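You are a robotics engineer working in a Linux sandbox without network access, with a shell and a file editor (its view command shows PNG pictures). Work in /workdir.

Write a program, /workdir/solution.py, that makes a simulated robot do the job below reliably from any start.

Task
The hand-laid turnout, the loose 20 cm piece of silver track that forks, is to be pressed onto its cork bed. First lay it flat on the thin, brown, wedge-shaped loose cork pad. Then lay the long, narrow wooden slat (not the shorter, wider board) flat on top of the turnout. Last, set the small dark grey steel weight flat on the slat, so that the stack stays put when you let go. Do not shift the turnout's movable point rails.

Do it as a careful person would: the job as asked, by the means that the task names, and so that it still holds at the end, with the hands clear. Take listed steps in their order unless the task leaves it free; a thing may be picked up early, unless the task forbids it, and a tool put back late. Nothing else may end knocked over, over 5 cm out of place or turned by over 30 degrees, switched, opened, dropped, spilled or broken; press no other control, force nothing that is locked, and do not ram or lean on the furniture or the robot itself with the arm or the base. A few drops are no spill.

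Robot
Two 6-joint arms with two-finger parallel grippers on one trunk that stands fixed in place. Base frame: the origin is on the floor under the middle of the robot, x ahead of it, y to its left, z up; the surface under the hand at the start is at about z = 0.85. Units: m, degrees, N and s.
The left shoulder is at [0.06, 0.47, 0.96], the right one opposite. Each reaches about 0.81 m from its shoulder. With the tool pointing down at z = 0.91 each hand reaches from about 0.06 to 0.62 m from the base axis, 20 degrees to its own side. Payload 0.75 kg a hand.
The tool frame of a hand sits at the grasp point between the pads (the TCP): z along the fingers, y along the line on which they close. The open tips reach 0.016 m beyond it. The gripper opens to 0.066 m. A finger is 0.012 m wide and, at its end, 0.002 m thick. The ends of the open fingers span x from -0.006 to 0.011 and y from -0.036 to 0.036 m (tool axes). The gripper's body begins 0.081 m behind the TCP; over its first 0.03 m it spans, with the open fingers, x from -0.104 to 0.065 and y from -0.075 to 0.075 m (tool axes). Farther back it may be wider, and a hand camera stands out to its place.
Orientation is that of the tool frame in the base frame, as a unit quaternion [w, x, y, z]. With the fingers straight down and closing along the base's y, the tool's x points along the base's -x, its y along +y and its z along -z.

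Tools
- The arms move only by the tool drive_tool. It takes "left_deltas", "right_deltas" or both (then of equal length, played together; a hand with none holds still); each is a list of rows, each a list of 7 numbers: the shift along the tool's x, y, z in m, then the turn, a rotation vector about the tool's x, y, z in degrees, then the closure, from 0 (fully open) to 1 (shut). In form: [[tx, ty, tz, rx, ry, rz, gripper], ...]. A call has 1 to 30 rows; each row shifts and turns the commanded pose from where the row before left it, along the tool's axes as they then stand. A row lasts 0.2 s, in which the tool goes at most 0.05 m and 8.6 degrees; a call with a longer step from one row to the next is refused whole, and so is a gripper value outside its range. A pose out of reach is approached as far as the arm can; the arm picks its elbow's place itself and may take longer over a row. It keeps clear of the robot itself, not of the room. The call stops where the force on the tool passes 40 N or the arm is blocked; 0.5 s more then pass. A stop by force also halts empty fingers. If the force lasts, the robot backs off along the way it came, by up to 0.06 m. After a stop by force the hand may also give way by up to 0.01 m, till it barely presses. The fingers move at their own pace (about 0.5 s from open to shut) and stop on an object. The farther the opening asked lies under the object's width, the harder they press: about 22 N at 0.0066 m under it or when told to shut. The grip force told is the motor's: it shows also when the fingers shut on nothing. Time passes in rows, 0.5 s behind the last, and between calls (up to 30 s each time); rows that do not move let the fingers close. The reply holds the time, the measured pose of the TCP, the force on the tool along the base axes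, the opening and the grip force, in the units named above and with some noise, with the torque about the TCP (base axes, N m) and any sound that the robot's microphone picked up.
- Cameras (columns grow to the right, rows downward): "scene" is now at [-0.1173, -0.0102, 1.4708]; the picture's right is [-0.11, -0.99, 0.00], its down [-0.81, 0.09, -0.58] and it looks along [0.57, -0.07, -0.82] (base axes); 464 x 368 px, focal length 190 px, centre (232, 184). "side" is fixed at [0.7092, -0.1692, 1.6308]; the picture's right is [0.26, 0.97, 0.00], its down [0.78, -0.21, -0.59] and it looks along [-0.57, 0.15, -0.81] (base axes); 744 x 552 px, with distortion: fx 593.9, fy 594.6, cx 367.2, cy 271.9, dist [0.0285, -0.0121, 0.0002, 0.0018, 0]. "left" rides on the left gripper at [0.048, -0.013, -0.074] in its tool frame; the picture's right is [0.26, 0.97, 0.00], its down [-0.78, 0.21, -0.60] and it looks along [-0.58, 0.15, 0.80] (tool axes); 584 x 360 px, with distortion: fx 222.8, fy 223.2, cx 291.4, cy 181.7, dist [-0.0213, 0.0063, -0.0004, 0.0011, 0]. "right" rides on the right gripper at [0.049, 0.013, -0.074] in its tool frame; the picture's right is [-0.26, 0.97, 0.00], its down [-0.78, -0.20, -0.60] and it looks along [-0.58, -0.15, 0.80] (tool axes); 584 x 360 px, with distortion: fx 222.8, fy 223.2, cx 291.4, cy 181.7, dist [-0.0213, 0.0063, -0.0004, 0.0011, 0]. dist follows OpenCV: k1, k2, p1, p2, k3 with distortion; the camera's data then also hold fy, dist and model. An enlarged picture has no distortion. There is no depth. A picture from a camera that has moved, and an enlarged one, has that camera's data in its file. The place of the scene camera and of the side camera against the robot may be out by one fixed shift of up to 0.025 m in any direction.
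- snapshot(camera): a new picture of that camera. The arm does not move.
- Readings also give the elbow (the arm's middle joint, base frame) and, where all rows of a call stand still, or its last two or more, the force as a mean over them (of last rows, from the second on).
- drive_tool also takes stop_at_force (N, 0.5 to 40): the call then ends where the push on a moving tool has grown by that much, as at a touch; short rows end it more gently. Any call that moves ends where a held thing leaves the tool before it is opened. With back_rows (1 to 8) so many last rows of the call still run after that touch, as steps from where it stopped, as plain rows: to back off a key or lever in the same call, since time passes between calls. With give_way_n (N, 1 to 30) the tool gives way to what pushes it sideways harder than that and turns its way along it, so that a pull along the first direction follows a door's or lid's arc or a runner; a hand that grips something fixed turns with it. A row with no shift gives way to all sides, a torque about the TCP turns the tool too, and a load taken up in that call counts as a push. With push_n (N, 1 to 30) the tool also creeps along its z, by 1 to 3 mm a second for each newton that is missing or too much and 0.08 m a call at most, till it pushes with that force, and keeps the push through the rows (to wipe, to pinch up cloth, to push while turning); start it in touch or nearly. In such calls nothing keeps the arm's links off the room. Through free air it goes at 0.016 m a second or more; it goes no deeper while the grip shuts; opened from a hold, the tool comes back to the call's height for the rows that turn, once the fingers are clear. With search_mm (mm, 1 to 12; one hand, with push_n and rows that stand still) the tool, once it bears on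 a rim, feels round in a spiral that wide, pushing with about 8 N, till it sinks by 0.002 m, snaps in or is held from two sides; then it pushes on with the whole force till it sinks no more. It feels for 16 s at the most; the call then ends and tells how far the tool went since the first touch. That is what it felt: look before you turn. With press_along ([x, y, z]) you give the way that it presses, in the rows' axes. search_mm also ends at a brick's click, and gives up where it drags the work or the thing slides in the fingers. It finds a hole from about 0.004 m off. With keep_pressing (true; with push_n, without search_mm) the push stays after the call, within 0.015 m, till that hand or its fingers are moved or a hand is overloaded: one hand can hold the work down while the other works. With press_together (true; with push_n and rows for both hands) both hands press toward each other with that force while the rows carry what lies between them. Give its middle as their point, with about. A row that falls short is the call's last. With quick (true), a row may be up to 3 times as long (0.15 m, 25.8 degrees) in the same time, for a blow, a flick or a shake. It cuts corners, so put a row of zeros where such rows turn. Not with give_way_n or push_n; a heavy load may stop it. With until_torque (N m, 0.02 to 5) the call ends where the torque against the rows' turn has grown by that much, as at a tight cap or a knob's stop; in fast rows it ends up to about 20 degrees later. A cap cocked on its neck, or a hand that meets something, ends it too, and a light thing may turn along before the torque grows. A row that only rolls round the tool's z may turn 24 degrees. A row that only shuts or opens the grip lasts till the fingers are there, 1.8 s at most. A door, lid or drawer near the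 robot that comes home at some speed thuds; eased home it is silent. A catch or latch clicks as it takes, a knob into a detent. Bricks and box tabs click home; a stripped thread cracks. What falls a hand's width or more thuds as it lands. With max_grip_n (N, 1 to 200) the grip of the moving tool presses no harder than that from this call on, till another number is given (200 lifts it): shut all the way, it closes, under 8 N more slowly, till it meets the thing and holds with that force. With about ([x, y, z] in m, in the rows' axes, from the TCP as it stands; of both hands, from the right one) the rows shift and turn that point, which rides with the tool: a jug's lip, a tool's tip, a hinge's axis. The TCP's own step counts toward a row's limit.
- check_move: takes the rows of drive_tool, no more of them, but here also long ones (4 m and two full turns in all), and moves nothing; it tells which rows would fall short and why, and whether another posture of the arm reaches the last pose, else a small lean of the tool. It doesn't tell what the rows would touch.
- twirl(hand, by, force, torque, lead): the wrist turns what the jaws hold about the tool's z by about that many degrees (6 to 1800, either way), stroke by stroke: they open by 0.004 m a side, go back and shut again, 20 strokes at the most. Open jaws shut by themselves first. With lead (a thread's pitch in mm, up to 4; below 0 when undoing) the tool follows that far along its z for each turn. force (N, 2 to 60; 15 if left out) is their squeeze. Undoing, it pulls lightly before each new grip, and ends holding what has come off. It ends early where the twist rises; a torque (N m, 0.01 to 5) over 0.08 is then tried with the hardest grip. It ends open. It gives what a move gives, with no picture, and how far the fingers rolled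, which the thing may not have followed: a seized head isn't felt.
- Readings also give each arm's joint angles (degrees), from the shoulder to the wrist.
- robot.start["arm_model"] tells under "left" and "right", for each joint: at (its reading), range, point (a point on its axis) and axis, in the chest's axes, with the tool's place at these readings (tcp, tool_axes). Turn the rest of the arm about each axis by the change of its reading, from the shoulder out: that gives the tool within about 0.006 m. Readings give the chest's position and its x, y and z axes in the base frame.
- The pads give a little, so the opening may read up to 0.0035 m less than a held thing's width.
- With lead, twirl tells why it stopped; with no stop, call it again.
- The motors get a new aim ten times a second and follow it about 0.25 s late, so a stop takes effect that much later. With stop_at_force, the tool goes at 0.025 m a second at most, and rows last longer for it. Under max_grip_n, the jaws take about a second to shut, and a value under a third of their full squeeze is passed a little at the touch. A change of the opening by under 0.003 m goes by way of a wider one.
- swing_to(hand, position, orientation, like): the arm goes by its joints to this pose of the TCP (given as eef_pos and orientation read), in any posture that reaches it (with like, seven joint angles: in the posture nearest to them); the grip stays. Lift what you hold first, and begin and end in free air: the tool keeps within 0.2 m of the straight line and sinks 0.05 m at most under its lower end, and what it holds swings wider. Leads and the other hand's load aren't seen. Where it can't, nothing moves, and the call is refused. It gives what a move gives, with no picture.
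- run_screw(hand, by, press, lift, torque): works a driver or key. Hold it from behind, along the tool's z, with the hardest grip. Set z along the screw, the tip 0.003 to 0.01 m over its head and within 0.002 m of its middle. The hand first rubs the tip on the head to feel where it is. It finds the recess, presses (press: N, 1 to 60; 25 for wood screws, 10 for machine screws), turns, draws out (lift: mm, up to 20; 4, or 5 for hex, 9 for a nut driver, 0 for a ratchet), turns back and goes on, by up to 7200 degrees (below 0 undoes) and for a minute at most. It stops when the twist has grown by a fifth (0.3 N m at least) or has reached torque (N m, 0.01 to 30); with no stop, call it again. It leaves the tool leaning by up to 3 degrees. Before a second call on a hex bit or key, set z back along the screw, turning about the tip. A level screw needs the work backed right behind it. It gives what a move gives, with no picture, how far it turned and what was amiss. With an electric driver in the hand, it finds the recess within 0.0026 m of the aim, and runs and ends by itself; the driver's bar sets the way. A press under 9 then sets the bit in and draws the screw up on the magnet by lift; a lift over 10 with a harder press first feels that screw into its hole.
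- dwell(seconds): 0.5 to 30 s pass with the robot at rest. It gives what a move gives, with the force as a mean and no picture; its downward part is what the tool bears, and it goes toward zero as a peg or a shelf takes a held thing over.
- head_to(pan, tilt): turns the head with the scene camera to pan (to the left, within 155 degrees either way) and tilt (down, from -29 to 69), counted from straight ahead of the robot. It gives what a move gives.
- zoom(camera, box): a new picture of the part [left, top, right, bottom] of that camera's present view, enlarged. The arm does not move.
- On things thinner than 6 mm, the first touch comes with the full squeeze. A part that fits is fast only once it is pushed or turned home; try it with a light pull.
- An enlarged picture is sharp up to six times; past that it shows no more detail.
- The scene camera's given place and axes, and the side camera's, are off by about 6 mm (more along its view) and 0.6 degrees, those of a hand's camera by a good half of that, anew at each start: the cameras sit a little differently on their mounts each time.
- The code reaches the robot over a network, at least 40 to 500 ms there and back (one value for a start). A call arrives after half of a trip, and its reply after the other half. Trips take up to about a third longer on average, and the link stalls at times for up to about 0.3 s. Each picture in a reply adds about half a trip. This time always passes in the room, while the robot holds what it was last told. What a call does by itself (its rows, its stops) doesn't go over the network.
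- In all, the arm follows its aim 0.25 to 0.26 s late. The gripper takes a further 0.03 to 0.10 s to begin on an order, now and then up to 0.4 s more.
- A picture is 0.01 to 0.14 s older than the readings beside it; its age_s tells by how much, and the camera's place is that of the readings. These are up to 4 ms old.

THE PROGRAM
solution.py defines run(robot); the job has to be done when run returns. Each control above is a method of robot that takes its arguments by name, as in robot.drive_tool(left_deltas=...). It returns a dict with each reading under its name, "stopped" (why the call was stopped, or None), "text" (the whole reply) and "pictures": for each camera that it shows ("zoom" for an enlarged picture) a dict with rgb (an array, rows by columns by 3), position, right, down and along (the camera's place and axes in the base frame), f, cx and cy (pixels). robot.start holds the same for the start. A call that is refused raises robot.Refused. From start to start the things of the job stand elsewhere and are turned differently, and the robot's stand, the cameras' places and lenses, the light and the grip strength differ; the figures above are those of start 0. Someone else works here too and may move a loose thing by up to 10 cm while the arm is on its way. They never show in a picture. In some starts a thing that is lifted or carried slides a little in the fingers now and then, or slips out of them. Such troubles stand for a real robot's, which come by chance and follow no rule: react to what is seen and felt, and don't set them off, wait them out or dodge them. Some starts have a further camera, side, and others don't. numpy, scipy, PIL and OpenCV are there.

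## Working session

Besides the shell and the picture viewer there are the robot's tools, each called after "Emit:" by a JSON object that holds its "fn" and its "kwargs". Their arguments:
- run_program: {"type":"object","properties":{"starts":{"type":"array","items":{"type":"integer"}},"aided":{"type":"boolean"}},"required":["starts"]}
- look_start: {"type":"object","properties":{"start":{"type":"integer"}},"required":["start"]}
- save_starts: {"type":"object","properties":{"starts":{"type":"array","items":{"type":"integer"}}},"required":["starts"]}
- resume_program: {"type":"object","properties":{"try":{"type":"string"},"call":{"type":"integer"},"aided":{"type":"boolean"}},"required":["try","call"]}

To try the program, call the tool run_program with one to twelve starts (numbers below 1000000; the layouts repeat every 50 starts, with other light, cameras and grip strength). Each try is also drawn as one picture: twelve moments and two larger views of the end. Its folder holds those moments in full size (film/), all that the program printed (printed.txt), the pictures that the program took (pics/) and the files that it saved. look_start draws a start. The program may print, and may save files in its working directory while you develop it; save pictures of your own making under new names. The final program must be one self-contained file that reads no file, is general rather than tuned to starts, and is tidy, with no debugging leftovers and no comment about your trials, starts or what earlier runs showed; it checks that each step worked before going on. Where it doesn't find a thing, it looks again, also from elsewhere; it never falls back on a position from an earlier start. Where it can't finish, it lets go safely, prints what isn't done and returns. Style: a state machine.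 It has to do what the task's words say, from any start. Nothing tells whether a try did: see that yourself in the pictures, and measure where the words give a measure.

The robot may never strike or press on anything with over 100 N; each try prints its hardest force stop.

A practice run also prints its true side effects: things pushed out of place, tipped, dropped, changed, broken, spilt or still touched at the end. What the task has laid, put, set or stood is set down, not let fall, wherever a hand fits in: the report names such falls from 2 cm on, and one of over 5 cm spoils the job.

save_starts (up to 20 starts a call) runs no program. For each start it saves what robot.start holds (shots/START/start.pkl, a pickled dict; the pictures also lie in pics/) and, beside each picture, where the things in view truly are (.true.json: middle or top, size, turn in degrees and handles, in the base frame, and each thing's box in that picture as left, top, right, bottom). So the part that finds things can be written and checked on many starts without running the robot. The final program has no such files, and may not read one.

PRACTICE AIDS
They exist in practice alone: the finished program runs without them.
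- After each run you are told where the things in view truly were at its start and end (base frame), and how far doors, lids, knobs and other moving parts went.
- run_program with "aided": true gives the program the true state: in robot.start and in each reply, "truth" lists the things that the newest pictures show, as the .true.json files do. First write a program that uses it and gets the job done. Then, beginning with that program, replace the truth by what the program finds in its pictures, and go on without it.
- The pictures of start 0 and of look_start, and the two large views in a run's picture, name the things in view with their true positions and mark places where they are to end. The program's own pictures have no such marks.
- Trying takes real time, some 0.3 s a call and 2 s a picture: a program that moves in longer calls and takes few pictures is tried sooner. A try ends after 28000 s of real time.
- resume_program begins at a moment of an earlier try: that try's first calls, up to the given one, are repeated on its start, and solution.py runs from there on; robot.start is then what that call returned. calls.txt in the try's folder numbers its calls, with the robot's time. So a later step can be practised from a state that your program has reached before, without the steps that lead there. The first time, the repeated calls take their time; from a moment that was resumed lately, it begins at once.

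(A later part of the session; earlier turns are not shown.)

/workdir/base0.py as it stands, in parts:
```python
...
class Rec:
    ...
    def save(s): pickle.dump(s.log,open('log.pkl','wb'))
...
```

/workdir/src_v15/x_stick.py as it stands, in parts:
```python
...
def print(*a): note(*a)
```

```bash
cd /workdir && cat src/a_shapes.py
```

```text
# ---------------------------------------------------------------- the things of the job

# From the logarithms of red, green and blue to lightness (which counts little), yellowness and redness.
HUES = np.float32([[1 / 12, 0.5, 0.7], [1 / 12, 0.5, -0.7], [1 / 12, -1, 0]])


class Shape:
    """A flat thing with one straight side, given by its widths (to the left) at stations along it, in mm.

    Its frame lies in the middle of its underside, with x toward the wider end. Its tint is its
    colour against the bench top's, in HUES; its mix of the HUES is higher on it than around it.
    """

    def __init__(self, name, stations, widths, height, tint, tolerance, mix=None, rim_height=None,
                 fringe=0, grips=(0,), grip_height=0, overhang=0):
        def midway(station, half):
            """The frame midway between the sides over a stretch of them, and the width there."""
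            near, middle, far = np.interp((station - half, station, station + half), stations, widths)
            return level_pose(station / 1000, middle / 2000, 0, np.degrees((far - near) / 4 / half)), abs(middle) / 1000

        self.name, self.height, self.face = name, height / 1000, pose((0, 0, (rim_height or height) / 1000))
        self.tint, self.tolerance, self.mix = np.array(tint), tolerance, mix
        self.length, self.grip_height = (stations[-1] - stations[0] + 2 * overhang) / 1000, grip_height / 1000
        self.period = 180 if widths[0] == widths[-1] else 360
        frame, self.width = midway(0, stations[-1])
        self.holds = [(inverse(frame) @ hold, width) for hold, width in (midway(station, 5) for station in grips)]
        corners = [(stations[0], 0, 0), (stations[-1], 0, 0)] + [(x, y, 0) for x, y in zip(stations, widths)][::-1]
        self.corners = carry(inverse(frame), np.array(corners) / 1000)
        rim, normals = [], []
        outline = self.corners @ (1, 1j, 0)
        for first, side in zip(outline, np.roll(outline, -1) - outline):
            count = int(abs(side) / (0.003 if abs(side.real) > abs(side.imag) else 0.002))
            rim += [first + side * (k + 1) / (count + 1) for k in range(count)]
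            normals += [-1j * side / abs(side) * np.sign(widths[0])] * count
        self.normals = np.array(normals)
        self.rim = np.array(rim) - 1j * self.normals.imag * fringe / 1000

    def _shade(self, view, colours, seen, xs, ys):
        """A value that is higher on the thing than around it: its mix, or else the likeness to its colour."""
        if self.mix:
            return colours @ np.float32(self.mix)
        if isinstance(view, BenchMap):
            own = view.colour @ HUES + self.tint
        else:               # a hand casts shadows, so the colour along the thing's middle line stands in
            core = seen & (np.abs(xs) < 0.42 * self.length)[:, None] & (np.abs(ys) < 0.27 * self.width)
            near = np.exp(-np.abs(xs[:, None] - xs) / 0.004)
            own = (near @ (colours * core[..., None]).sum(1) / (near @ core.sum(1) + 1e-30)[:, None])[:, None]
        return np.float32(0.5 / (1 + np.square((masked_blur(colours, seen, 1) - own) / 0.075).sum(2)))

    def _edges(self, view, frame, xs, ys, sigma):
        """Which way the shade falls off in a plane, as arrows of length 0 to 1, and where that is seen."""
        cell = xs[1] - xs[0]
        pixels = cell * view.focal[0] / np.linalg.norm(view.eye - frame[:3, 3])
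        colours, seen = view.sample(plane_points(frame, xs, ys), blur(view.log @ HUES, max(0.3, 0.4 * pixels)),
                                    view.clear)
        shade = masked_blur(self._shade(view, colours, seen, xs, ys), seen, sigma / cell)
        if self.mix:        # wipes out thin lines, such as a neighbour's shaded side
            shade = cv2.morphologyEx(shade, cv2.MORPH_OPEN, disc(int(0.003 / cell)))
        steps = np.stack([cv2.Sobel(shade, -1, 0, 1), cv2.Sobel(shade, -1, 1, 0)], -1) * -0.31 * sigma / cell
        seen = shrink(seen, int(sigma / cell) + 1)
        steps *= seen[..., None]
        strongest = cv2.dilate(np.linalg.norm(steps, axis=2), disc(int(1.5 * sigma / cell)))
        return np.float32(np.dstack([steps / np.hypot(strongest, 0.07)[..., None], seen]))

    def _matcher(self, view, place, margin):
        """A function that tells how well rims (complex, in the face's plane) show, and how much of each is in view."""
        cell = 0.0005
        xs, ys = [np.arange(-half, half, cell) for half in np.abs(self.corners).max(0)[:2] + margin]
        field = self._edges(view, place @ self.face, xs, ys, 0.0012)

        def match(rims, normals):
            spots = (rims - xs[0] - 1j * ys[0]) / cell
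            found = cv2.remap(field, np.float32(spots.imag), np.float32(spots.real), cv2.INTER_LINEAR)
            return ((found[..., 0] + 1j * found[..., 1]) * np.conj(normals)).real.mean(1), found[..., 2].mean(1)
        return match

    def fit(self, view, place, reach=0.006, scale=1):
        """The best place near the given one, how well the rim shows there, and how much of it is in view."""
        match = self._matcher(view, place, 2 * reach + 0.008)
        steps, best = LATTICE * (1, 1, 2 / self.length), np.zeros(3)
        for span in (reach, reach / 4, reach / 16):
            tries = best + span * steps
            spin = np.exp(1j * tries[:, 2:])
            support, share = match(scale * self.rim * spin + tries[:, :1] + 1j * tries[:, 1:2], self.normals * spin)
            index = (support - 0.01 * np.square(tries * (1, 1, self.length / 2) / reach).sum(1)).argmax()
            best = tries[index]
        found = place @ level_pose(*best[:2], 0, np.degrees(best[2]))
        return found, support[index] / max(share[index], 0.1), share[index]

    def share_in_view(self, view, place):
        """How much of the rim a view would show at this place."""
        return self._matcher(view, place, 0.008)(self.rim[None], self.normals)[1][0]

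    def fit_in_fingers(self, view, place):
        """The place of a bevelled, dark thing that may have slid along and down between the fingers."""
        view = copy.copy(view)
        view.clear = np.ones_like(view.clear)
        eye = carry(inverse(place @ self.face), view.eye)
        foot = eye @ (1, 1j, 0)
        along, down = np.mgrid[-0.018:0.018:0.0005, -0.003:0.017:0.00025].reshape(2, -1, 1)
        rims = foot + (0.97 * self.rim + along - foot) * eye[2] / (eye[2] + down)
        support, _ = self._matcher(view, place, 0.025)(rims, self.normals)
        best = support.argmax()
        note('   in fingers %.1f %.1f %.2f' % (1e3 * along[best, 0], 1e3 * down[best, 0], support[best]))
        return place @ pose((along[best, 0], 0, -down[best, 0])) if support[best] > 0.55 else place

    def _candidates(self, bench, count=4):
        """The likeliest places on the bench, whichever way the thing is turned."""
        cell = 0.0025
        xs, ys = np.arange(0.14, 0.68, cell), np.arange(-0.46, 0.48, cell)
        margin = int(self.length / 2 / cell) + 4
        field = self._edges(bench, raised(self.face, BENCH_Z), xs, ys, cell)
        along, across = np.pad(field[..., 0], margin), np.pad(field[..., 1], margin)
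        best, yaws = np.zeros((2, len(xs), len(ys)), np.float32)
        for yaw in np.arange(0, self.period, 0.7 / self.length):
            spin, score = np.exp(1j * np.radians(yaw)), np.zeros_like(best)
            for point, normal in zip(self.rim[::2] * spin / cell, self.normals[::2] * spin):
                row, column = round(point.real) + margin, round(point.imag) + margin
                window = np.s_[row:row + len(xs), column:column + len(ys)]
                score += cv2.addWeighted(along[window], normal.real, across[window], normal.imag, 0)
            yaws[score > best], best = yaw, np.maximum(best, score)
        places = []
        for _ in range(count):
            row, column = np.unravel_index(best.argmax(), best.shape)
            places += [level_pose(xs[row], ys[column], BENCH_Z, yaws[row, column] + flip)
                       for flip in range(0, self.period, 180)]
            cv2.circle(best, (int(column), int(row)), int(0.03 / cell), 0, -1)
        return places

    def _off_colour(self, bench, place):
        """How far the colour within the rim is from the thing's own."""
        inside = np.outer((0.2, 0.5, 0.8), self.rim)
        points = carry(place @ self.face, np.stack([inside.real, inside.imag, 0 * inside.real], -1))
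        colours, seen = bench.sample(points, blur(bench.log, 1), bench.clear)
        if seen.sum() < 10:
            return 0
        return np.linalg.norm((np.median(colours[seen], 0) - bench.colour) @ HUES - self.tint)

    def find(self, bench, expected=None, least=0.66):
        """The best place on a map that has the thing's colour and shows its outline at least so well, or None.

        Where the thing is expected, less of its outline has to be in view.
        """
        best, top = None, least
        for guess in ([] if expected is None else [expected]) + self._candidates(bench):
            place, score, share = self.fit(bench, guess)
            score -= 0.15 * (1 - share)
            in_view = share > (0.2 if guess is expected else 0.55)
            if score > top and in_view and self._off_colour(bench, place) < self.tolerance:
                best, top = place, score
        note('   find', self.name, None if best is None else (best[:3, 3] * 1e3, round(yaw_of(best), 1)), '%.2f' % top)
        return best

    def apparent_size(self, bench):
        """How large the thing looks on a map, against its true size; None if it is not found."""
        place = self.find(bench)
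        if place is not None:
            return max(np.arange(0.94, 1.062, 0.0025), key=lambda scale: self.fit(bench, place, 0.004, scale)[1])

    def offset(self, place, other):
        """How far another place is from this one: lengthwise, sideways (m) and turned (degrees)."""
        relative = inverse(place) @ other
        return np.array([relative[0, 3], relative[1, 3], wrap(yaw_of(relative), self.period)])

    def near(self, place, other, limits):
        return all(np.abs(self.offset(place, other)) < limits)

    def footprint(self, place, margin=0.0):
        """The corners of the convex area that the thing covers, with a margin around it."""
        half = np.abs(self.corners[:, 0]).max()
        corners = self.corners * (self.length / 2 / half, 1, 0)
        return carry(place, corners + margin * np.sign(corners))

    def body(self, place, margin):
        footprint = self.footprint(place, margin)
        return np.vstack([footprint, footprint + place[:3, 2] * self.height])


PAD = Shape("cork pad", (-59.5, 59.5), (27.5, 43.5), 3, tint=(-0.089, 0.124, 0.033), tolerance=0.045)
TURNOUT = Shape("turnout", (-87, -60, -30, 0, 40, 90), (-17.5, -18, -19.5, -23.2, -29.3, -36.8), 3,
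                tint=(-0.125, -0.16, -0.028), tolerance=0.13, mix=(-1.8, -0.85, 0), rim_height=0.2,
                fringe=0.5, grips=(-37, -47, -65, 72, 82), overhang=13)
SLAT = Shape("slat", (-84, 84), (32, 32), 4, tint=(-0.038, 0.088, 0), tolerance=0.035,
             grips=(0, -15, 15, -30, 30, -50, 50))
WEIGHT = Shape("weight", (-25, 25), (25, 25), 20, tint=(-0.075, -0.37, -0.078), tolerance=0.1, mix=(0, -1, 0),
               grip_height=4)
STACK = (PAD, TURNOUT, SLAT, WEIGHT)
POINT_RAILS = [(x, y, 0) for x in (-0.1, 0.005) for y in (-0.012, 0.012)]     # their area, in the turnout's frame


def below(shape):
    """The thing that this one is to lie on."""
    return STACK[STACK.index(shape) - 1]


def overlap(first, second):
    """Whether two footprints overlap."""
    hulls = [cv2.convexHull(np.float32(1000 * corners[:, :2])) for corners in (first, second)]
    return cv2.intersectConvexConvex(*hulls)[0] > 1
```

```bash
cd /workdir && printf 'def run(robot):\n    pass\n' > solution.py
```

```text
(no output)
```

Emit:
{"fn": "resume_program", "kwargs": {"try": "067_start1316", "call": 15}}

```text
start 1316: the program ran to its end; ended at 28 s after 0 calls; force stops 0; side effects: none; picture: runs/068_start1316/film.png
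truly, at the start (base frame, m): hand-laid turnout middle [0.409, 0.04, 0.851], turned -90.0 degrees; cork turnout pad middle [0.366, -0.172, 0.851], turned 40.0 degrees; wooden slat middle [0.462, 0.261, 0.852], turned -163.0 degrees; steel gluing weight middle [0.486, 0.162, 0.86], turned -79.0 degrees; point blades middle [0.376, 0.048, 0.852], turned to 0.0 degrees (shut 0.0, open 1.0); throw bar middle [0.323, 0.051, 0.851], slid to 0.0 (shut 0.0, open 0.002); sanding block middle [0.585, 0.375, 0.865], turned -86.0 degrees; tie stub middle [0.635, 0.174, 0.851], turned -40.0 degrees; glue spreader middle [0.66, 0.18, 0.852], turned -90.0 degrees; scrap of sandpaper middle [0.67, 0.126, 0.852]; track cleaning block middle [0.665, 0.38, 0.859], turned -82.0 degrees; spool of solder middle [0.648, 0.48, 0.866], turned -90.0 degrees; needle file middle [0.679, 0.011, 0.851], turned -55.0 degrees; nippers handle middle [0.774, 0.22, 0.857], turned to -0.0 degrees (shut 0.0, open 56.0); basswood tie board middle [0.572, -0.28, 0.851], turned -90.0 degrees; offcut of ties middle [0.615, 0.56, 0.851], turned -75.0 degrees
truly, at the end (base frame, m): hand-laid turnout middle [0.413, 0.087, 0.851], turned -69.0 degrees; cork turnout pad middle [0.366, -0.172, 0.851], turned 40.0 degrees; wooden slat middle [0.462, 0.261, 0.852], turned -163.0 degrees; steel gluing weight middle [0.486, 0.162, 0.86], turned -79.0 degrees; tie stain jar lid middle [0.44, -0.51, 0.895], turned -90.0 degrees; art brush middle [0.44, -0.435, 0.855], turned -2.0 degrees; tie stain jar middle [0.44, -0.51, 0.874], turned -90.0 degrees; teaspoon middle [0.34, -0.55, 0.857], turned -85.0 degrees; paper cup middle [0.44, -0.64, 0.906], turned -90.0 degrees; tumbler middle [0.54, -0.55, 0.896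], turned -90.0 degrees; point blades middle [0.379, 0.082, 0.852], turned to 0.0 degrees (shut 0.0, open 1.0); throw bar middle [0.329, 0.066, 0.851], slid to 0.0 (shut 0.0, open 0.002); sanding block middle [0.585, 0.375, 0.865], turned -86.0 degrees; basswood tie board middle [0.572, -0.28, 0.851], turned -90.0 degrees
truly, parts that move: point blades turns from 0 (shut) to 1 (open) degrees: 0 at the start, 0 to 0 on the way, 0 at the end; throw bar slides from 0 (shut) to 2 (open) mm: 0 at the start, 0 to 0 on the way, 0 at the end; nippers handle turns from 0 (shut) to 56 (open) degrees: -0 at the start, -0 to -0 on the way, -0 at the end
```

Emit:
{"fn": "resume_program", "kwargs": {"try": "067_start1316", "call": 70}}

```text
start 1316: the program ran to its end; ended at 103 s after 0 calls; force stops 0; side effects: none; picture: runs/069_start1316/film.png
truly, at the start (base frame, m): hand-laid turnout middle [0.409, 0.04, 0.851], turned -90.0 degrees; cork turnout pad middle [0.366, -0.172, 0.851], turned 40.0 degrees; wooden slat middle [0.462, 0.261, 0.852], turned -163.0 degrees; steel gluing weight middle [0.486, 0.162, 0.86], turned -79.0 degrees; point blades middle [0.376, 0.048, 0.852], turned to 0.0 degrees (shut 0.0, open 1.0); throw bar middle [0.323, 0.051, 0.851], slid to 0.0 (shut 0.0, open 0.002); sanding block middle [0.585, 0.375, 0.865], turned -86.0 degrees; tie stub middle [0.635, 0.174, 0.851], turned -40.0 degrees; glue spreader middle [0.66, 0.18, 0.852], turned -90.0 degrees; scrap of sandpaper middle [0.67, 0.126, 0.852]; track cleaning block middle [0.665, 0.38, 0.859], turned -82.0 degrees; spool of solder middle [0.648, 0.48, 0.866], turned -90.0 degrees; needle file middle [0.679, 0.011, 0.851], turned -55.0 degrees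; nippers handle middle [0.774, 0.22, 0.857], turned to -0.0 degrees (shut 0.0, open 56.0); basswood tie board middle [0.572, -0.28, 0.851], turned -90.0 degrees; offcut of ties middle [0.615, 0.56, 0.851], turned -75.0 degrees
truly, at the end (base frame, m): hand-laid turnout middle [0.414, 0.088, 0.851], turned -68.0 degrees; cork turnout pad middle [0.366, -0.172, 0.851], turned 40.0 degrees; wooden slat middle [0.462, 0.261, 0.852], turned -163.0 degrees; steel gluing weight middle [0.334, 0.006, 0.86], turned -120.0 degrees; tie stain jar lid middle [0.44, -0.51, 0.895], turned -90.0 degrees; art brush middle [0.44, -0.435, 0.855], turned -2.0 degrees; tie stain jar middle [0.44, -0.51, 0.874], turned -90.0 degrees; teaspoon middle [0.34, -0.55, 0.857], turned -85.0 degrees; paper cup middle [0.44, -0.64, 0.906], turned -90.0 degrees; tumbler middle [0.54, -0.55, 0.896], turned -90.0 degrees; point blades middle [0.38, 0.083, 0.852], turned to 0.0 degrees (shut 0.0, open 1.0); throw bar middle [0.33, 0.067, 0.851], slid to 0.0 (shut 0.0, open 0.002); sanding block middle [0.585, 0.375, 0.865], turned -86.0 degrees; basswood tie board middle [0.572, -0.28, 0.851], turned -90.0 degrees
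truly, parts that move: point blades turns from 0 (shut) to 1 (open) degrees: 0 at the start, 0 to 0 on the way, 0 at the end; throw bar slides from 0 (shut) to 2 (open) mm: 0 at the start, 0 to 0 on the way, 0 at the end; nippers handle turns from 0 (shut) to 56 (open) degrees: -0 at the start, -0 to -0 on the way, -0 at the end
```

```bash
cd /workdir && python3 - <<'E'
from PIL import Image
d='runs/067_start1316/pics/'
names=['007','019','056','087','109','129','165','192','221','242','266','310']
ims=[]
for n in names:
    a=Image.open(d+n+'_zoom.png'); 
    ims.append(a)
w,h=ims[0].size; print(w,h)
S=Image.new('RGB',(w*3,h*2))
for i,a in enumerate(ims[:6]): S.paste(a,(w*(i%3),h*(i//3)))
S.save('v_1316a.png')
E
```

```text
464 368
```

View /workdir/v_1316a.png

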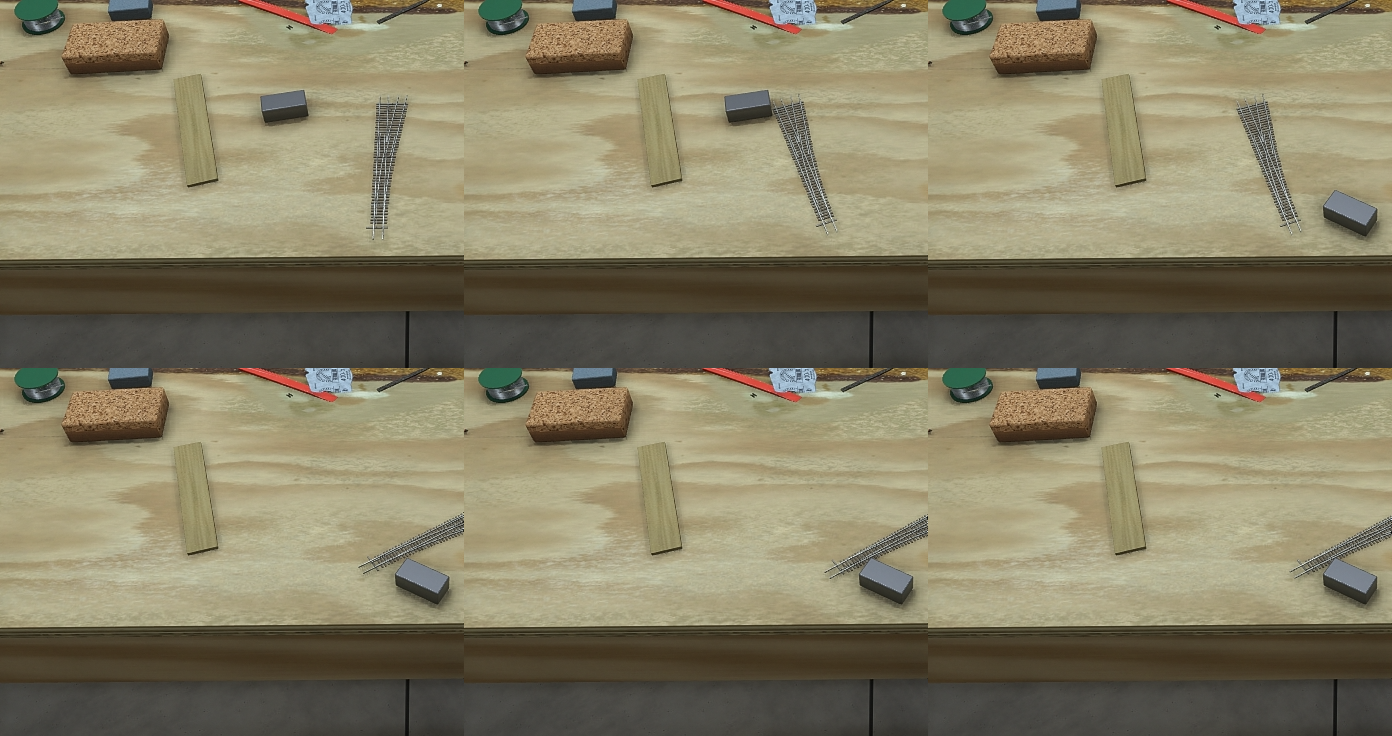

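Emit:
{"fn": "resume_program", "kwargs": {"try": "067_start1316", "call": 138}}

```text
start 1316: the program ran to its end; ended at 199 s after 0 calls; force stops 0; side effects: none; picture: runs/070_start1316/film.png
truly, at the start (base frame, m): hand-laid turnout middle [0.409, 0.04, 0.851], turned -90.0 degrees; cork turnout pad middle [0.366, -0.172, 0.851], turned 40.0 degrees; wooden slat middle [0.462, 0.261, 0.852], turned -163.0 degrees; steel gluing weight middle [0.486, 0.162, 0.86], turned -79.0 degrees; point blades middle [0.376, 0.048, 0.852], turned to 0.0 degrees (shut 0.0, open 1.0); throw bar middle [0.323, 0.051, 0.851], slid to 0.0 (shut 0.0, open 0.002); sanding block middle [0.585, 0.375, 0.865], turned -86.0 degrees; tie stub middle [0.635, 0.174, 0.851], turned -40.0 degrees; glue spreader middle [0.66, 0.18, 0.852], turned -90.0 degrees; scrap of sandpaper middle [0.67, 0.126, 0.852]; track cleaning block middle [0.665, 0.38, 0.859], turned -82.0 degrees; spool of solder middle [0.648, 0.48, 0.866], turned -90.0 degrees; needle file middle [0.679, 0.011, 0.851], turned -55.0 degrees; nippers handle middle [0.774, 0.22, 0.857], turned to -0.0 degrees (shut 0.0, open 56.0); basswood tie board middle [0.572, -0.28, 0.851], turned -90.0 degrees; offcut of ties middle [0.615, 0.56, 0.851], turned -75.0 degrees
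truly, at the end (base frame, m): hand-laid turnout middle [0.414, 0.088, 0.851], turned -68.0 degrees; cork turnout pad middle [0.366, -0.172, 0.851], turned 40.0 degrees; wooden slat middle [0.462, 0.261, 0.852], turned -163.0 degrees; steel gluing weight middle [0.334, 0.006, 0.86], turned -120.0 degrees; tie stain jar lid middle [0.44, -0.51, 0.895], turned -90.0 degrees; art brush middle [0.44, -0.435, 0.855], turned -2.0 degrees; tie stain jar middle [0.44, -0.51, 0.874], turned -90.0 degrees; teaspoon middle [0.34, -0.55, 0.857], turned -85.0 degrees; paper cup middle [0.44, -0.64, 0.906], turned -90.0 degrees; tumbler middle [0.54, -0.55, 0.896], turned -90.0 degrees; point blades middle [0.38, 0.083, 0.852], turned to 0.0 degrees (shut 0.0, open 1.0); throw bar middle [0.33, 0.067, 0.851], slid to 0.0 (shut 0.0, open 0.002); basswood tie board middle [0.572, -0.28, 0.851], turned -90.0 degrees; sanding block middle [0.585, 0.375, 0.865], turned -86.0 degrees
truly, parts that move: point blades turns from 0 (shut) to 1 (open) degrees: 0 at the start, 0 to 0 on the way, 0 at the end; throw bar slides from 0 (shut) to 2 (open) mm: 0 at the start, 0 to 0 on the way, 0 at the end; nippers handle turns from 0 (shut) to 56 (open) degrees: -0 at the start, -0 to -0 on the way, -0 at the end
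```

```bash
cd /workdir && python3 - <<'E'
from PIL import Image, ImageDraw
d='runs/067_start1316/pics/'
names=['059_left','062_left','073_left','076_left','090_right','093_right','103_right','113_right','115_right','133_right','135_right','148_right']
w,h=584,360
S=Image.new('RGB',(w*3,h*4))
for i,n in enumerate(names):
    a=Image.open(d+n+'.png').convert('RGB'); ImageDraw.Draw(a).text((5,5),n,fill=(255,255,0))
    S.paste(a,(w*(i%3),h*(i//3)))
S.save('v_1316b.png')
E
```

```text
(no output)
```

View /workdir/v_1316b.png

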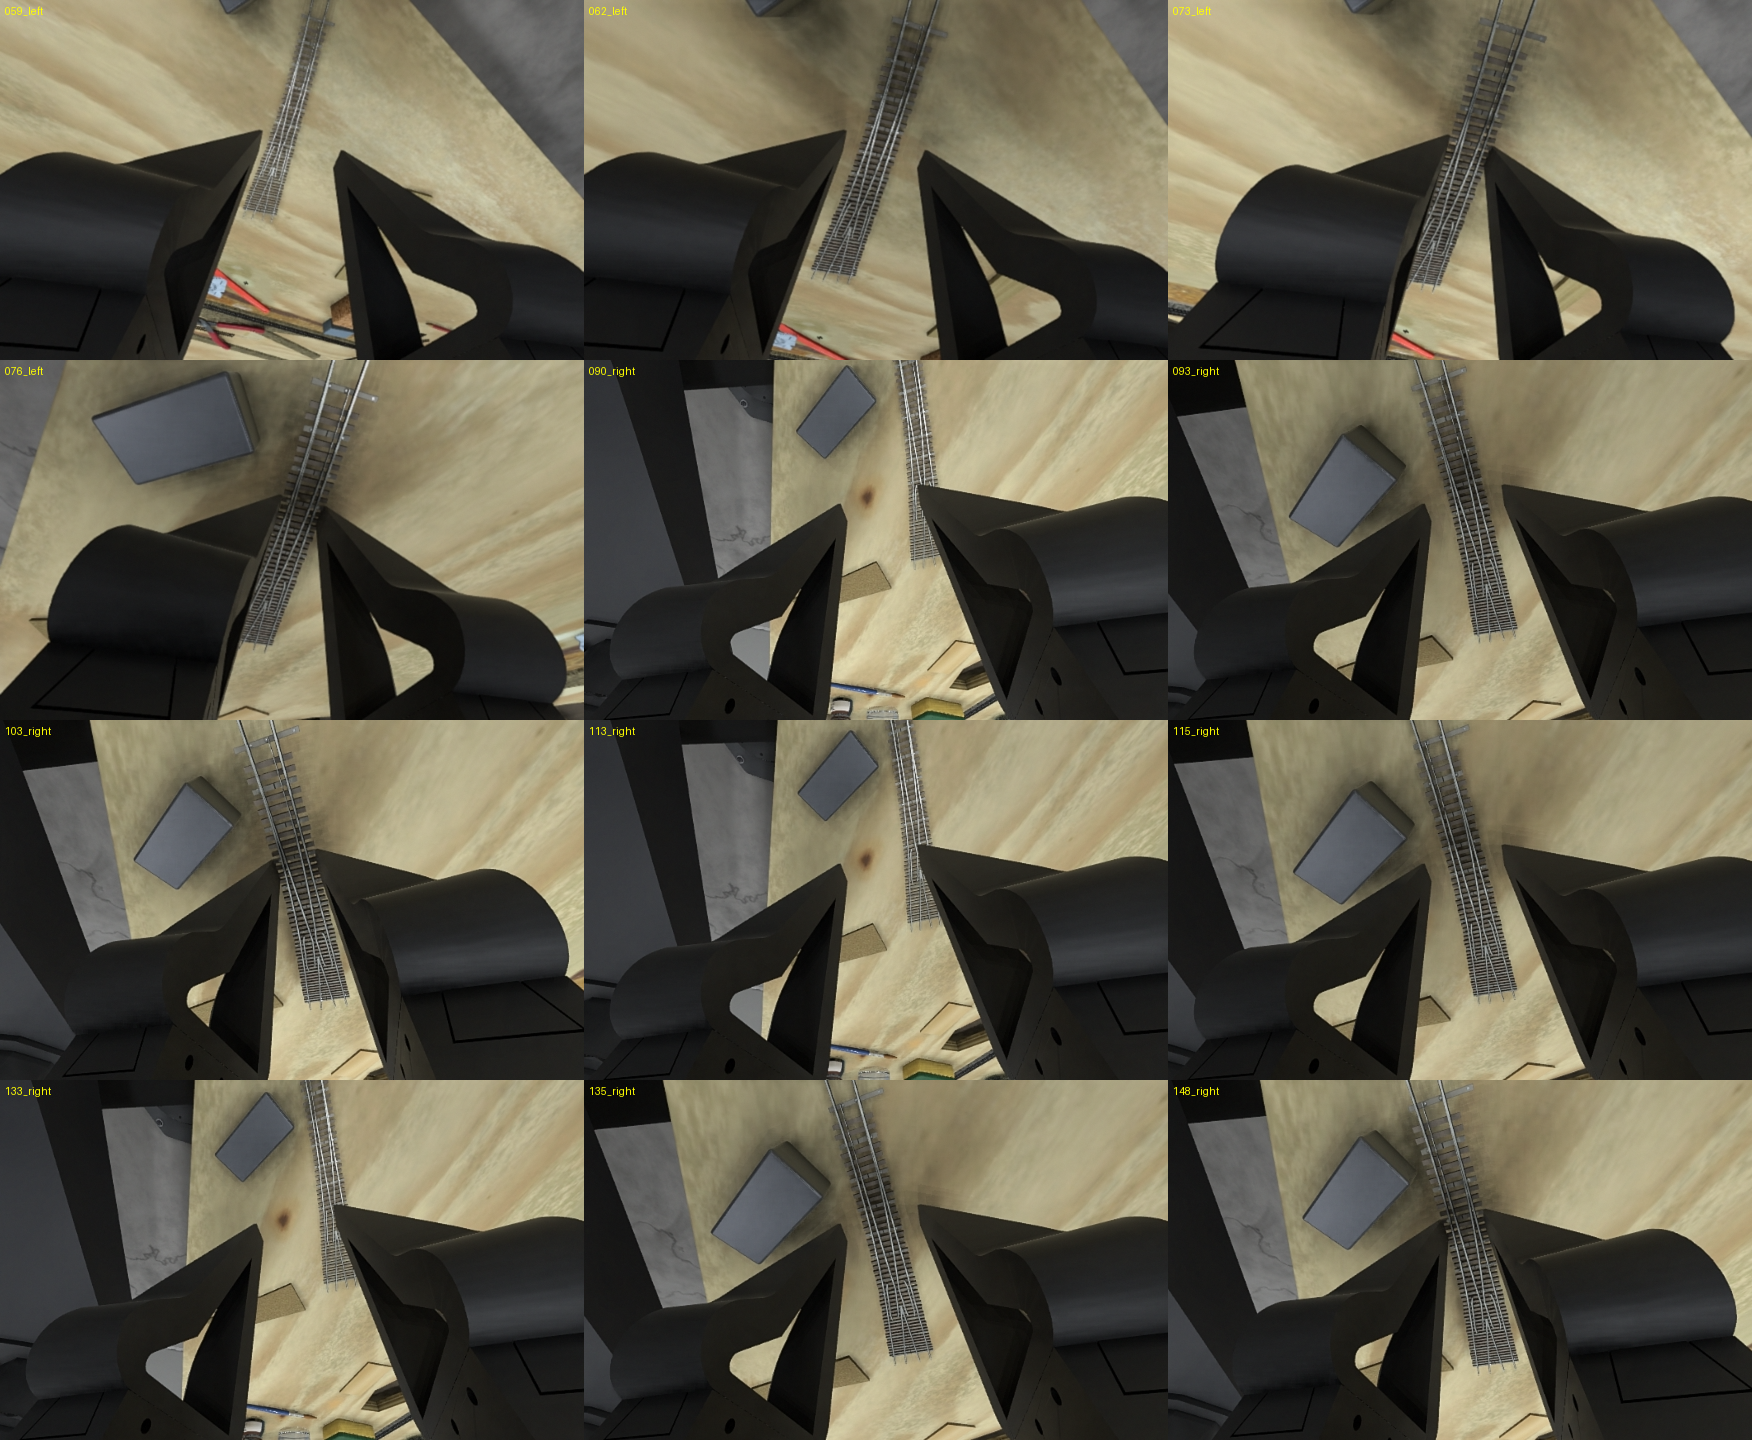

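```bash
cd /workdir && python3 - <<'E'
from PIL import Image, ImageDraw
d='runs/067_start1316/pics/'
items=[('073_left',(345,32)),('076_left',(345,32)),('093_right',(272,22)),('103_right',(268,22)),('115_right',(272,22)),('135_right',(272,22)),('148_right',(272,22)),('151_right',(272,22)),('154_right',(272,22))]
S=Image.new('RGB',(540*3,360*3))
for i,(n,(x,y)) in enumerate(items):
    a=Image.open(d+n+'.png').convert('RGB').crop((x-45,max(0,y-25),x+45,max(0,y-25)+60)).resize((540,360),Image.BICUBIC); ImageDraw.Draw(a).text((5,5),n,fill=(255,255,0))
    S.paste(a,(540*(i%3),360*(i//3)))
S.save('v_1316c.png')
names=['166','193','222','243','267','311','334','372']
S=Image.new('RGB',(464*4,368*2))
for i,n in enumerate(names):
    a=Image.open(d+n+'_zoom.png').convert('RGB').crop((20,90,300,312)).resize((464,368),Image.BICUBIC); ImageDraw.Draw(a).text((5,5),n,fill=(255,255,0))
    S.paste(a,(464*(i%4),368*(i//4)))
S.save('v_1316d.png')
E
```

```text
(no output)
```

View /workdir/v_1316c.png

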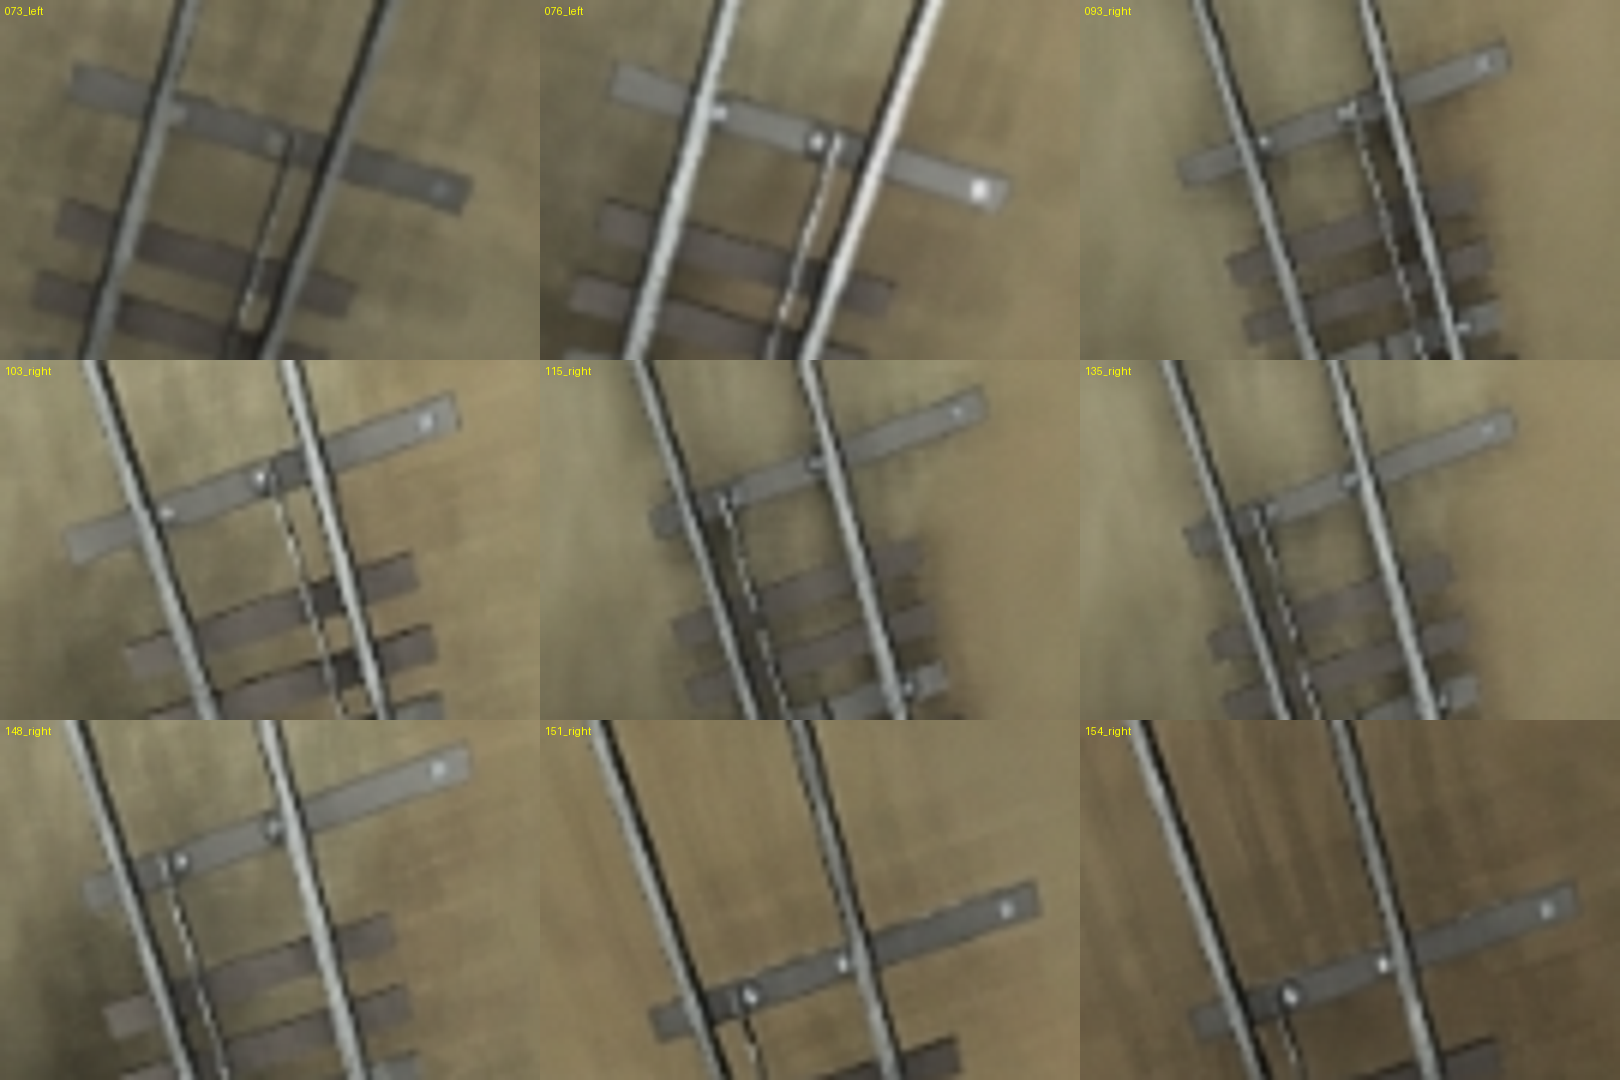

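View /workdir/v_1316d.png

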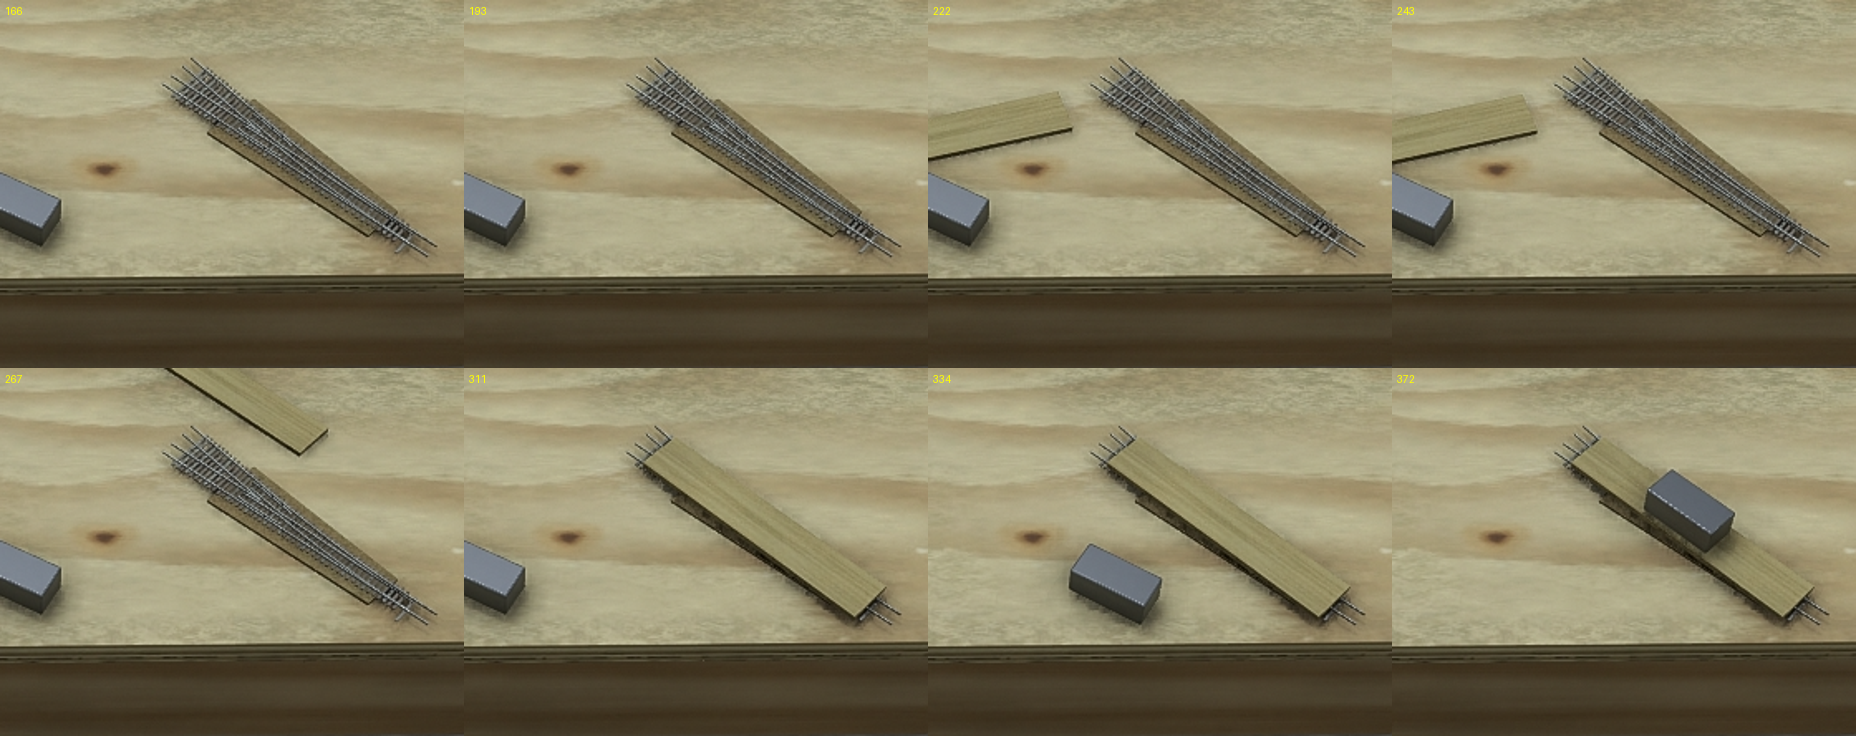

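```bash
cd /workdir && cp final_v15.py solution.py; ls; for f in sm.py t72.py t73.py t86.py t87.py; do echo "## $f"; cat $f; done; ls runs/*/log.seq | wc -l; du -sh runs; nproc
```

```text
__pycache__
base0.py
build.sh
cov
det.pkl
dv.py
e1.py
e2.py
e3.py
e4.py
e5.py
e6.py
ed.py
final_v12.py
final_v13.py
final_v14.py
final_v15.py
jl.pkl
jl.py
kin0.py
known.pkl
lab.py
mkfinal.py
odd
pic.py
pics
rd.py
runs
shots
sm.py
solution.py
src
src_v1
src_v10
src_v11
src_v12
src_v13
src_v14
src_v15
src_v2
src_v3
src_v4
src_v5
src_v6
src_v7
src_v8
src_v9
start0
survey.py
t1.py
t10.py
t11.py
t12.py
t13.py
t14.py
t15.py
t16.py
t17.py
t18.py
t19.py
t2.py
t20.py
t21.py
t22.py
t23.py
t24.py
t25.py
t26.py
t27.py
t28.py
t29.py
t3.py
t30.py
t31.py
t32.py
t33.py
t34.py
t35.py
t36.py
t37.py
t38.py
t39.py
t4.py
t40.py
t41.py
t42.py
t43.py
t44.py
t45.py
t46.py
t47.py
t48.py
t49.py
t5.py
t50.py
t51.py
t52.py
t53.py
t54.py
t55.py
t56.py
t57.py
t58.py
t58b.py
t59.py
t6.py
t60.py
t61.py
t62.py
t63.py
t64.py
t65.py
t66.py
t67.py
t68.py
t69.py
t7.py
t70.py
t71.py
t72.py
t73.py
t74.py
t75.py
t76.py
t77.py
t78.py
t79.py
t8.py
t80.py
t81.py
t82.py
t83.py
t84.py
t85.py
t86.py
t87.py
t88.py
t9.py
tr.py
v
v_1316a.png
v_1316b.png
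v_1316c.png
v_1316d.png
vis0.py
## sm.py
# one-line summary per try of a run
import sys,glob,pickle,re,numpy as np
N={'hand-laid turnout':'T','cork turnout pad':'P','wooden slat':'S','steel gluing weight':'W'}
for d in sorted(glob.glob(f'runs/{sys.argv[1]}_start*'),key=lambda d:int(d.split('start')[1])):
    try: L=__import__('rd').rd(d)
    except Exception as e: print(d,'no log'); continue
    cur={}; first={}; bl=[]
    for n,k,o in L:
        for t in o.get('truth') or []:
            cur[t['name']]=t; first.setdefault(t['name'],t)
            if t['name']=='point blades': bl.append(t['now'])
    tr=open(d+'/trace.txt').read(); out=d[5:]+' calls %d carries %d'%(len(L),tr.count('PLAN'))
    if cur:
        g={v:cur[k] for k,v in N.items()}
        def fr(k):
            yaw=g[k]['yaw']+{'T':86.85,'P':3.8}.get(k,0); h=np.exp(1j*np.radians(yaw)); return complex(*g[k]['centre'][:2])-h*{'T':(0.08-7.24j)/1e3,'P':3.81j/1e3}.get(k,0),h
        for a,b in ('PT','TS','SW'):
            (p,h),(q,h2)=fr(a),fr(b); e=(q-p)/h*1e3; ang=np.angle(h2/h,deg=True); ang=ang if b=='T' else (ang+90)%180-90
            out+=' %s(%.0f %.1f %.0f z%.0f)'%(b,e.real,e.imag,ang,g[b]['centre'][2]*1e3)
        out+=' padmove %.0f blades %s/%s'%(1e3*np.linalg.norm(np.subtract(g['P']['centre'],first['cork turnout pad']['centre'])),bl[-1] if bl else None,max(map(abs,bl)) if bl else None)
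    print(out,'|','; '.join(m[0]+' '+m[1][:60] for m in re.findall(r'(\d+)\s+[\d.]+ TROUBLE (.*)',tr)),'| regfail',tr.count('failed True'),'EXC' if 'Traceback' in tr else '')
## t72.py
# plans, troubles and truth changes in one list
import sys,re,numpy as np
from rd import rd
d='runs/'+sys.argv[1]; a,b=(int(sys.argv[2]),int(sys.argv[3])) if len(sys.argv)>3 else (0,9999)
ev=[(int(l.split()[0]),1,' '.join(l.split()[2:])[:150]) for l in open(d+'/trace.txt') if re.search('PLAN|TROUBLE|INJECT|sticks out [1-9]|footing',l)]
last={}
NM={'hand-laid turnout':'T','cork turnout pad':'P','wooden slat':'S','steel gluing weight':'W'}
for i,(n,k,o) in enumerate(rd(d)):
    s=''
    for t in o.get('truth') or []:
        if t['name'] in NM:
            v=np.array([*(1e3*np.array(t['centre'])),t.get('yaw',0),t.get('tilt',0)]); key=NM[t['name']]
            if key not in last or np.abs(v-last[key]).max()>2.5: s+=' %s(%.0f %.0f %.0f y%.0f t%.0f)'%(key,*v); last[key]=v
        if t['name']=='point blades' and t.get('now') is not None and abs(t['now']-last.get('b',0))>0.09: s+=' BLADES %.1f'%t['now']; last['b']=t['now']
    if s: ev.append((i,0,'     '+s))
for e in sorted(ev):
    if a<=e[0]<=b: print(e[0],e[2])
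## t73.py
# one line per carry: plan, what else moved, trouble
import sys,re,glob,numpy as np
from rd import rd
NM={'hand-laid turnout':'T','cork turnout pad':'P','wooden slat':'S','steel gluing weight':'W'}
def one(d,show_all=False):
    tr=[l.split() for l in open(d+'/trace.txt')]
    st=[];cur={}
    for n,k,o in rd(d):
        for t in o.get('truth') or []:
            if t['name'] in NM: cur[NM[t['name']]]=np.array([*(1e3*np.array(t['centre'])),t.get('yaw',0),t.get('tilt',0)])
            if t['name']=='point blades' and t.get('now') is not None: cur['b']=t['now']
        st.append(dict(cur))
    P=[i for i,w in enumerate(tr) if len(w)>2 and w[2]=='PLAN']+[len(tr)]
    print('==',d[5:]); odd=False
    for a,b in zip(P,P[1:]):
        w=tr[a]; c0=int(w[0]); c1=int(tr[b][0]) if b<len(tr) else len(st)-1; me=w[3][0].upper()
        s='%d %s %s %s p%s %s c%s'%(c0,me,w[4][0],w[6],w[10],w[11],w[w.index('cost')+1])
        flag=False
        for x in tr[a:b]:
            if 'footing' in x: s+=' lv'+''.join(re.findall(r'\[(.*?)\]',' '.join(x))[-1].replace('.','').split())
            if 'INJECT' in x: s+=' >>'+' '.join(x[3:])
            if 'TROUBLE' in x: s+=' !'+' '.join(x[3:]).replace('the held thing left the tool; the commanded pose is now the measured one','slip')[-42:]; flag=True
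            if 'slid' in x: s+=' '+' '.join(x[2:])
        for k in 'PTSW':
            dv=st[c1][k]-st[c0][k]; m=np.hypot(*dv[:2]); r=(dv[3]+90)%180-90
            if (k!=me or w[11]=='slide') and (m>1.6 or abs(r)>1.5): s+=' %s moved %.0f/%.0f'%(k,m,r); flag=True
        tl=[abs((x[me][4]+45)%90-45) for x in st[c0:c1+1]]
        if max(tl)>6: s+=' tilt%d'%max(tl)
        bl=[x.get('b',0) for x in st[c0:c1+1]]
        if max(bl)-min(bl)>0.05: s+=' BLADES %.1f..%.1f..%.1f @%d'%(bl[0],max(bl),bl[-1],c0+next(i for i,v in enumerate(bl) if abs(v-bl[0])>0.05)); flag=True
        if flag or odd or show_all or '>>' in s: print('  ',s)
        odd='>>' in s or (flag and '!' in s) or w[11]=='slide'
for d in sorted(glob.glob('runs/'+sys.argv[1]+'*')): one(d,len(sys.argv)>2)
## t86.py
import sys,glob,numpy as np
from rd import rd
for d in sorted(sum([glob.glob(f'runs/{r}_*/log.seq') for r in sys.argv[1:]],[])):
    d=d[:-8]; tr=[l.split() for l in open(d+'/trace.txt')]
    last={'point blades':0,'throw bar':0}; seen={'point blades':0,'throw bar':0}
    for i,(n,k,o) in enumerate(rd(d)):
        for t in o.get('truth') or []:
            if t['name'] in last and t.get('now') is not None:
                v=t['now']*(1e3 if t['name']=='throw bar' else 1)
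                if abs(v-last[t['name']])>0.04:
                    def st(j):
                        pl=[w for w in tr if w[0].isdigit() and int(w[0])<j and len(w)>2 and w[2]=='PLAN']; s=[w for w in tr if w[0].isdigit() and int(w[0])<j and len(w)==3]
                        return (pl[-1][3]+'/'+pl[-1][11] if pl else '')+':'+s[-1][2] if s else ''
                    print(d[5:],t['name'][:5],'%.1f->%.1f'%(last[t['name']],v),seen[t['name']],st(seen[t['name']]+1),i,st(i),[' '.join(w[2:5]) for w in tr if w[0]==str(i)][:2])
                last[t['name']]=v; seen[t['name']]=i
## t87.py
import sys,glob,numpy as np
from rd import rd
NM={'turnout':'hand-laid turnout','slat':'wooden slat','weight':'steel gluing weight'}
for d in sorted(sum([glob.glob(f'runs/{r}_*/log.seq') for r in sys.argv[1:]],[])):
    d=d[:-8]; tr=[l.split() for l in open(d+'/trace.txt') if l.split()[0].isdigit()]; L=rd(d); out=''
    def T(i,n):
        return next((t for t in L[i][2].get('truth') or [] if t['name']==n),None)
    for w in tr:
        if len(w)>2 and w[2]=='PLAN': plan=w
        if len(w)>2 and w[2]=='landed' and plan[11]=='seat':
            i=int(w[0]); k=3 if plan[3]=="weight" and len(sys.argv[1])==3 and sys.argv[1]>"057" else 1; a,b=T(i,NM[plan[3]]),T(i+k,NM[plan[3]]); c=T(i+k-1,NM[plan[3]]); out+=" [%d]"%round(1e3*(c["centre"][2]-b["centre"][2])) if k>1 and b and c else ""; est=float(' '.join(w[3:]).split(']')[0].split()[-1])
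            bl=[(T(j,'point blades') or {}).get('now') for j in (i,i+k)]
            if a and b: out+=' | %s p%s est%.1f z%d foot%d t%d%s'%(plan[3][0],plan[10],est,round(1e3*(a['centre'][2]-b['centre'][2])),round(1e3*(a['foot_top_z'][0]-b['foot_top_z'][0])),(a.get('tilt',0)+45)%90-45,' BL%s'%bl if bl[0]!=bl[1] else '')
    print(d[5:].replace('start',''),out)
43
8.7G	runs
2
```

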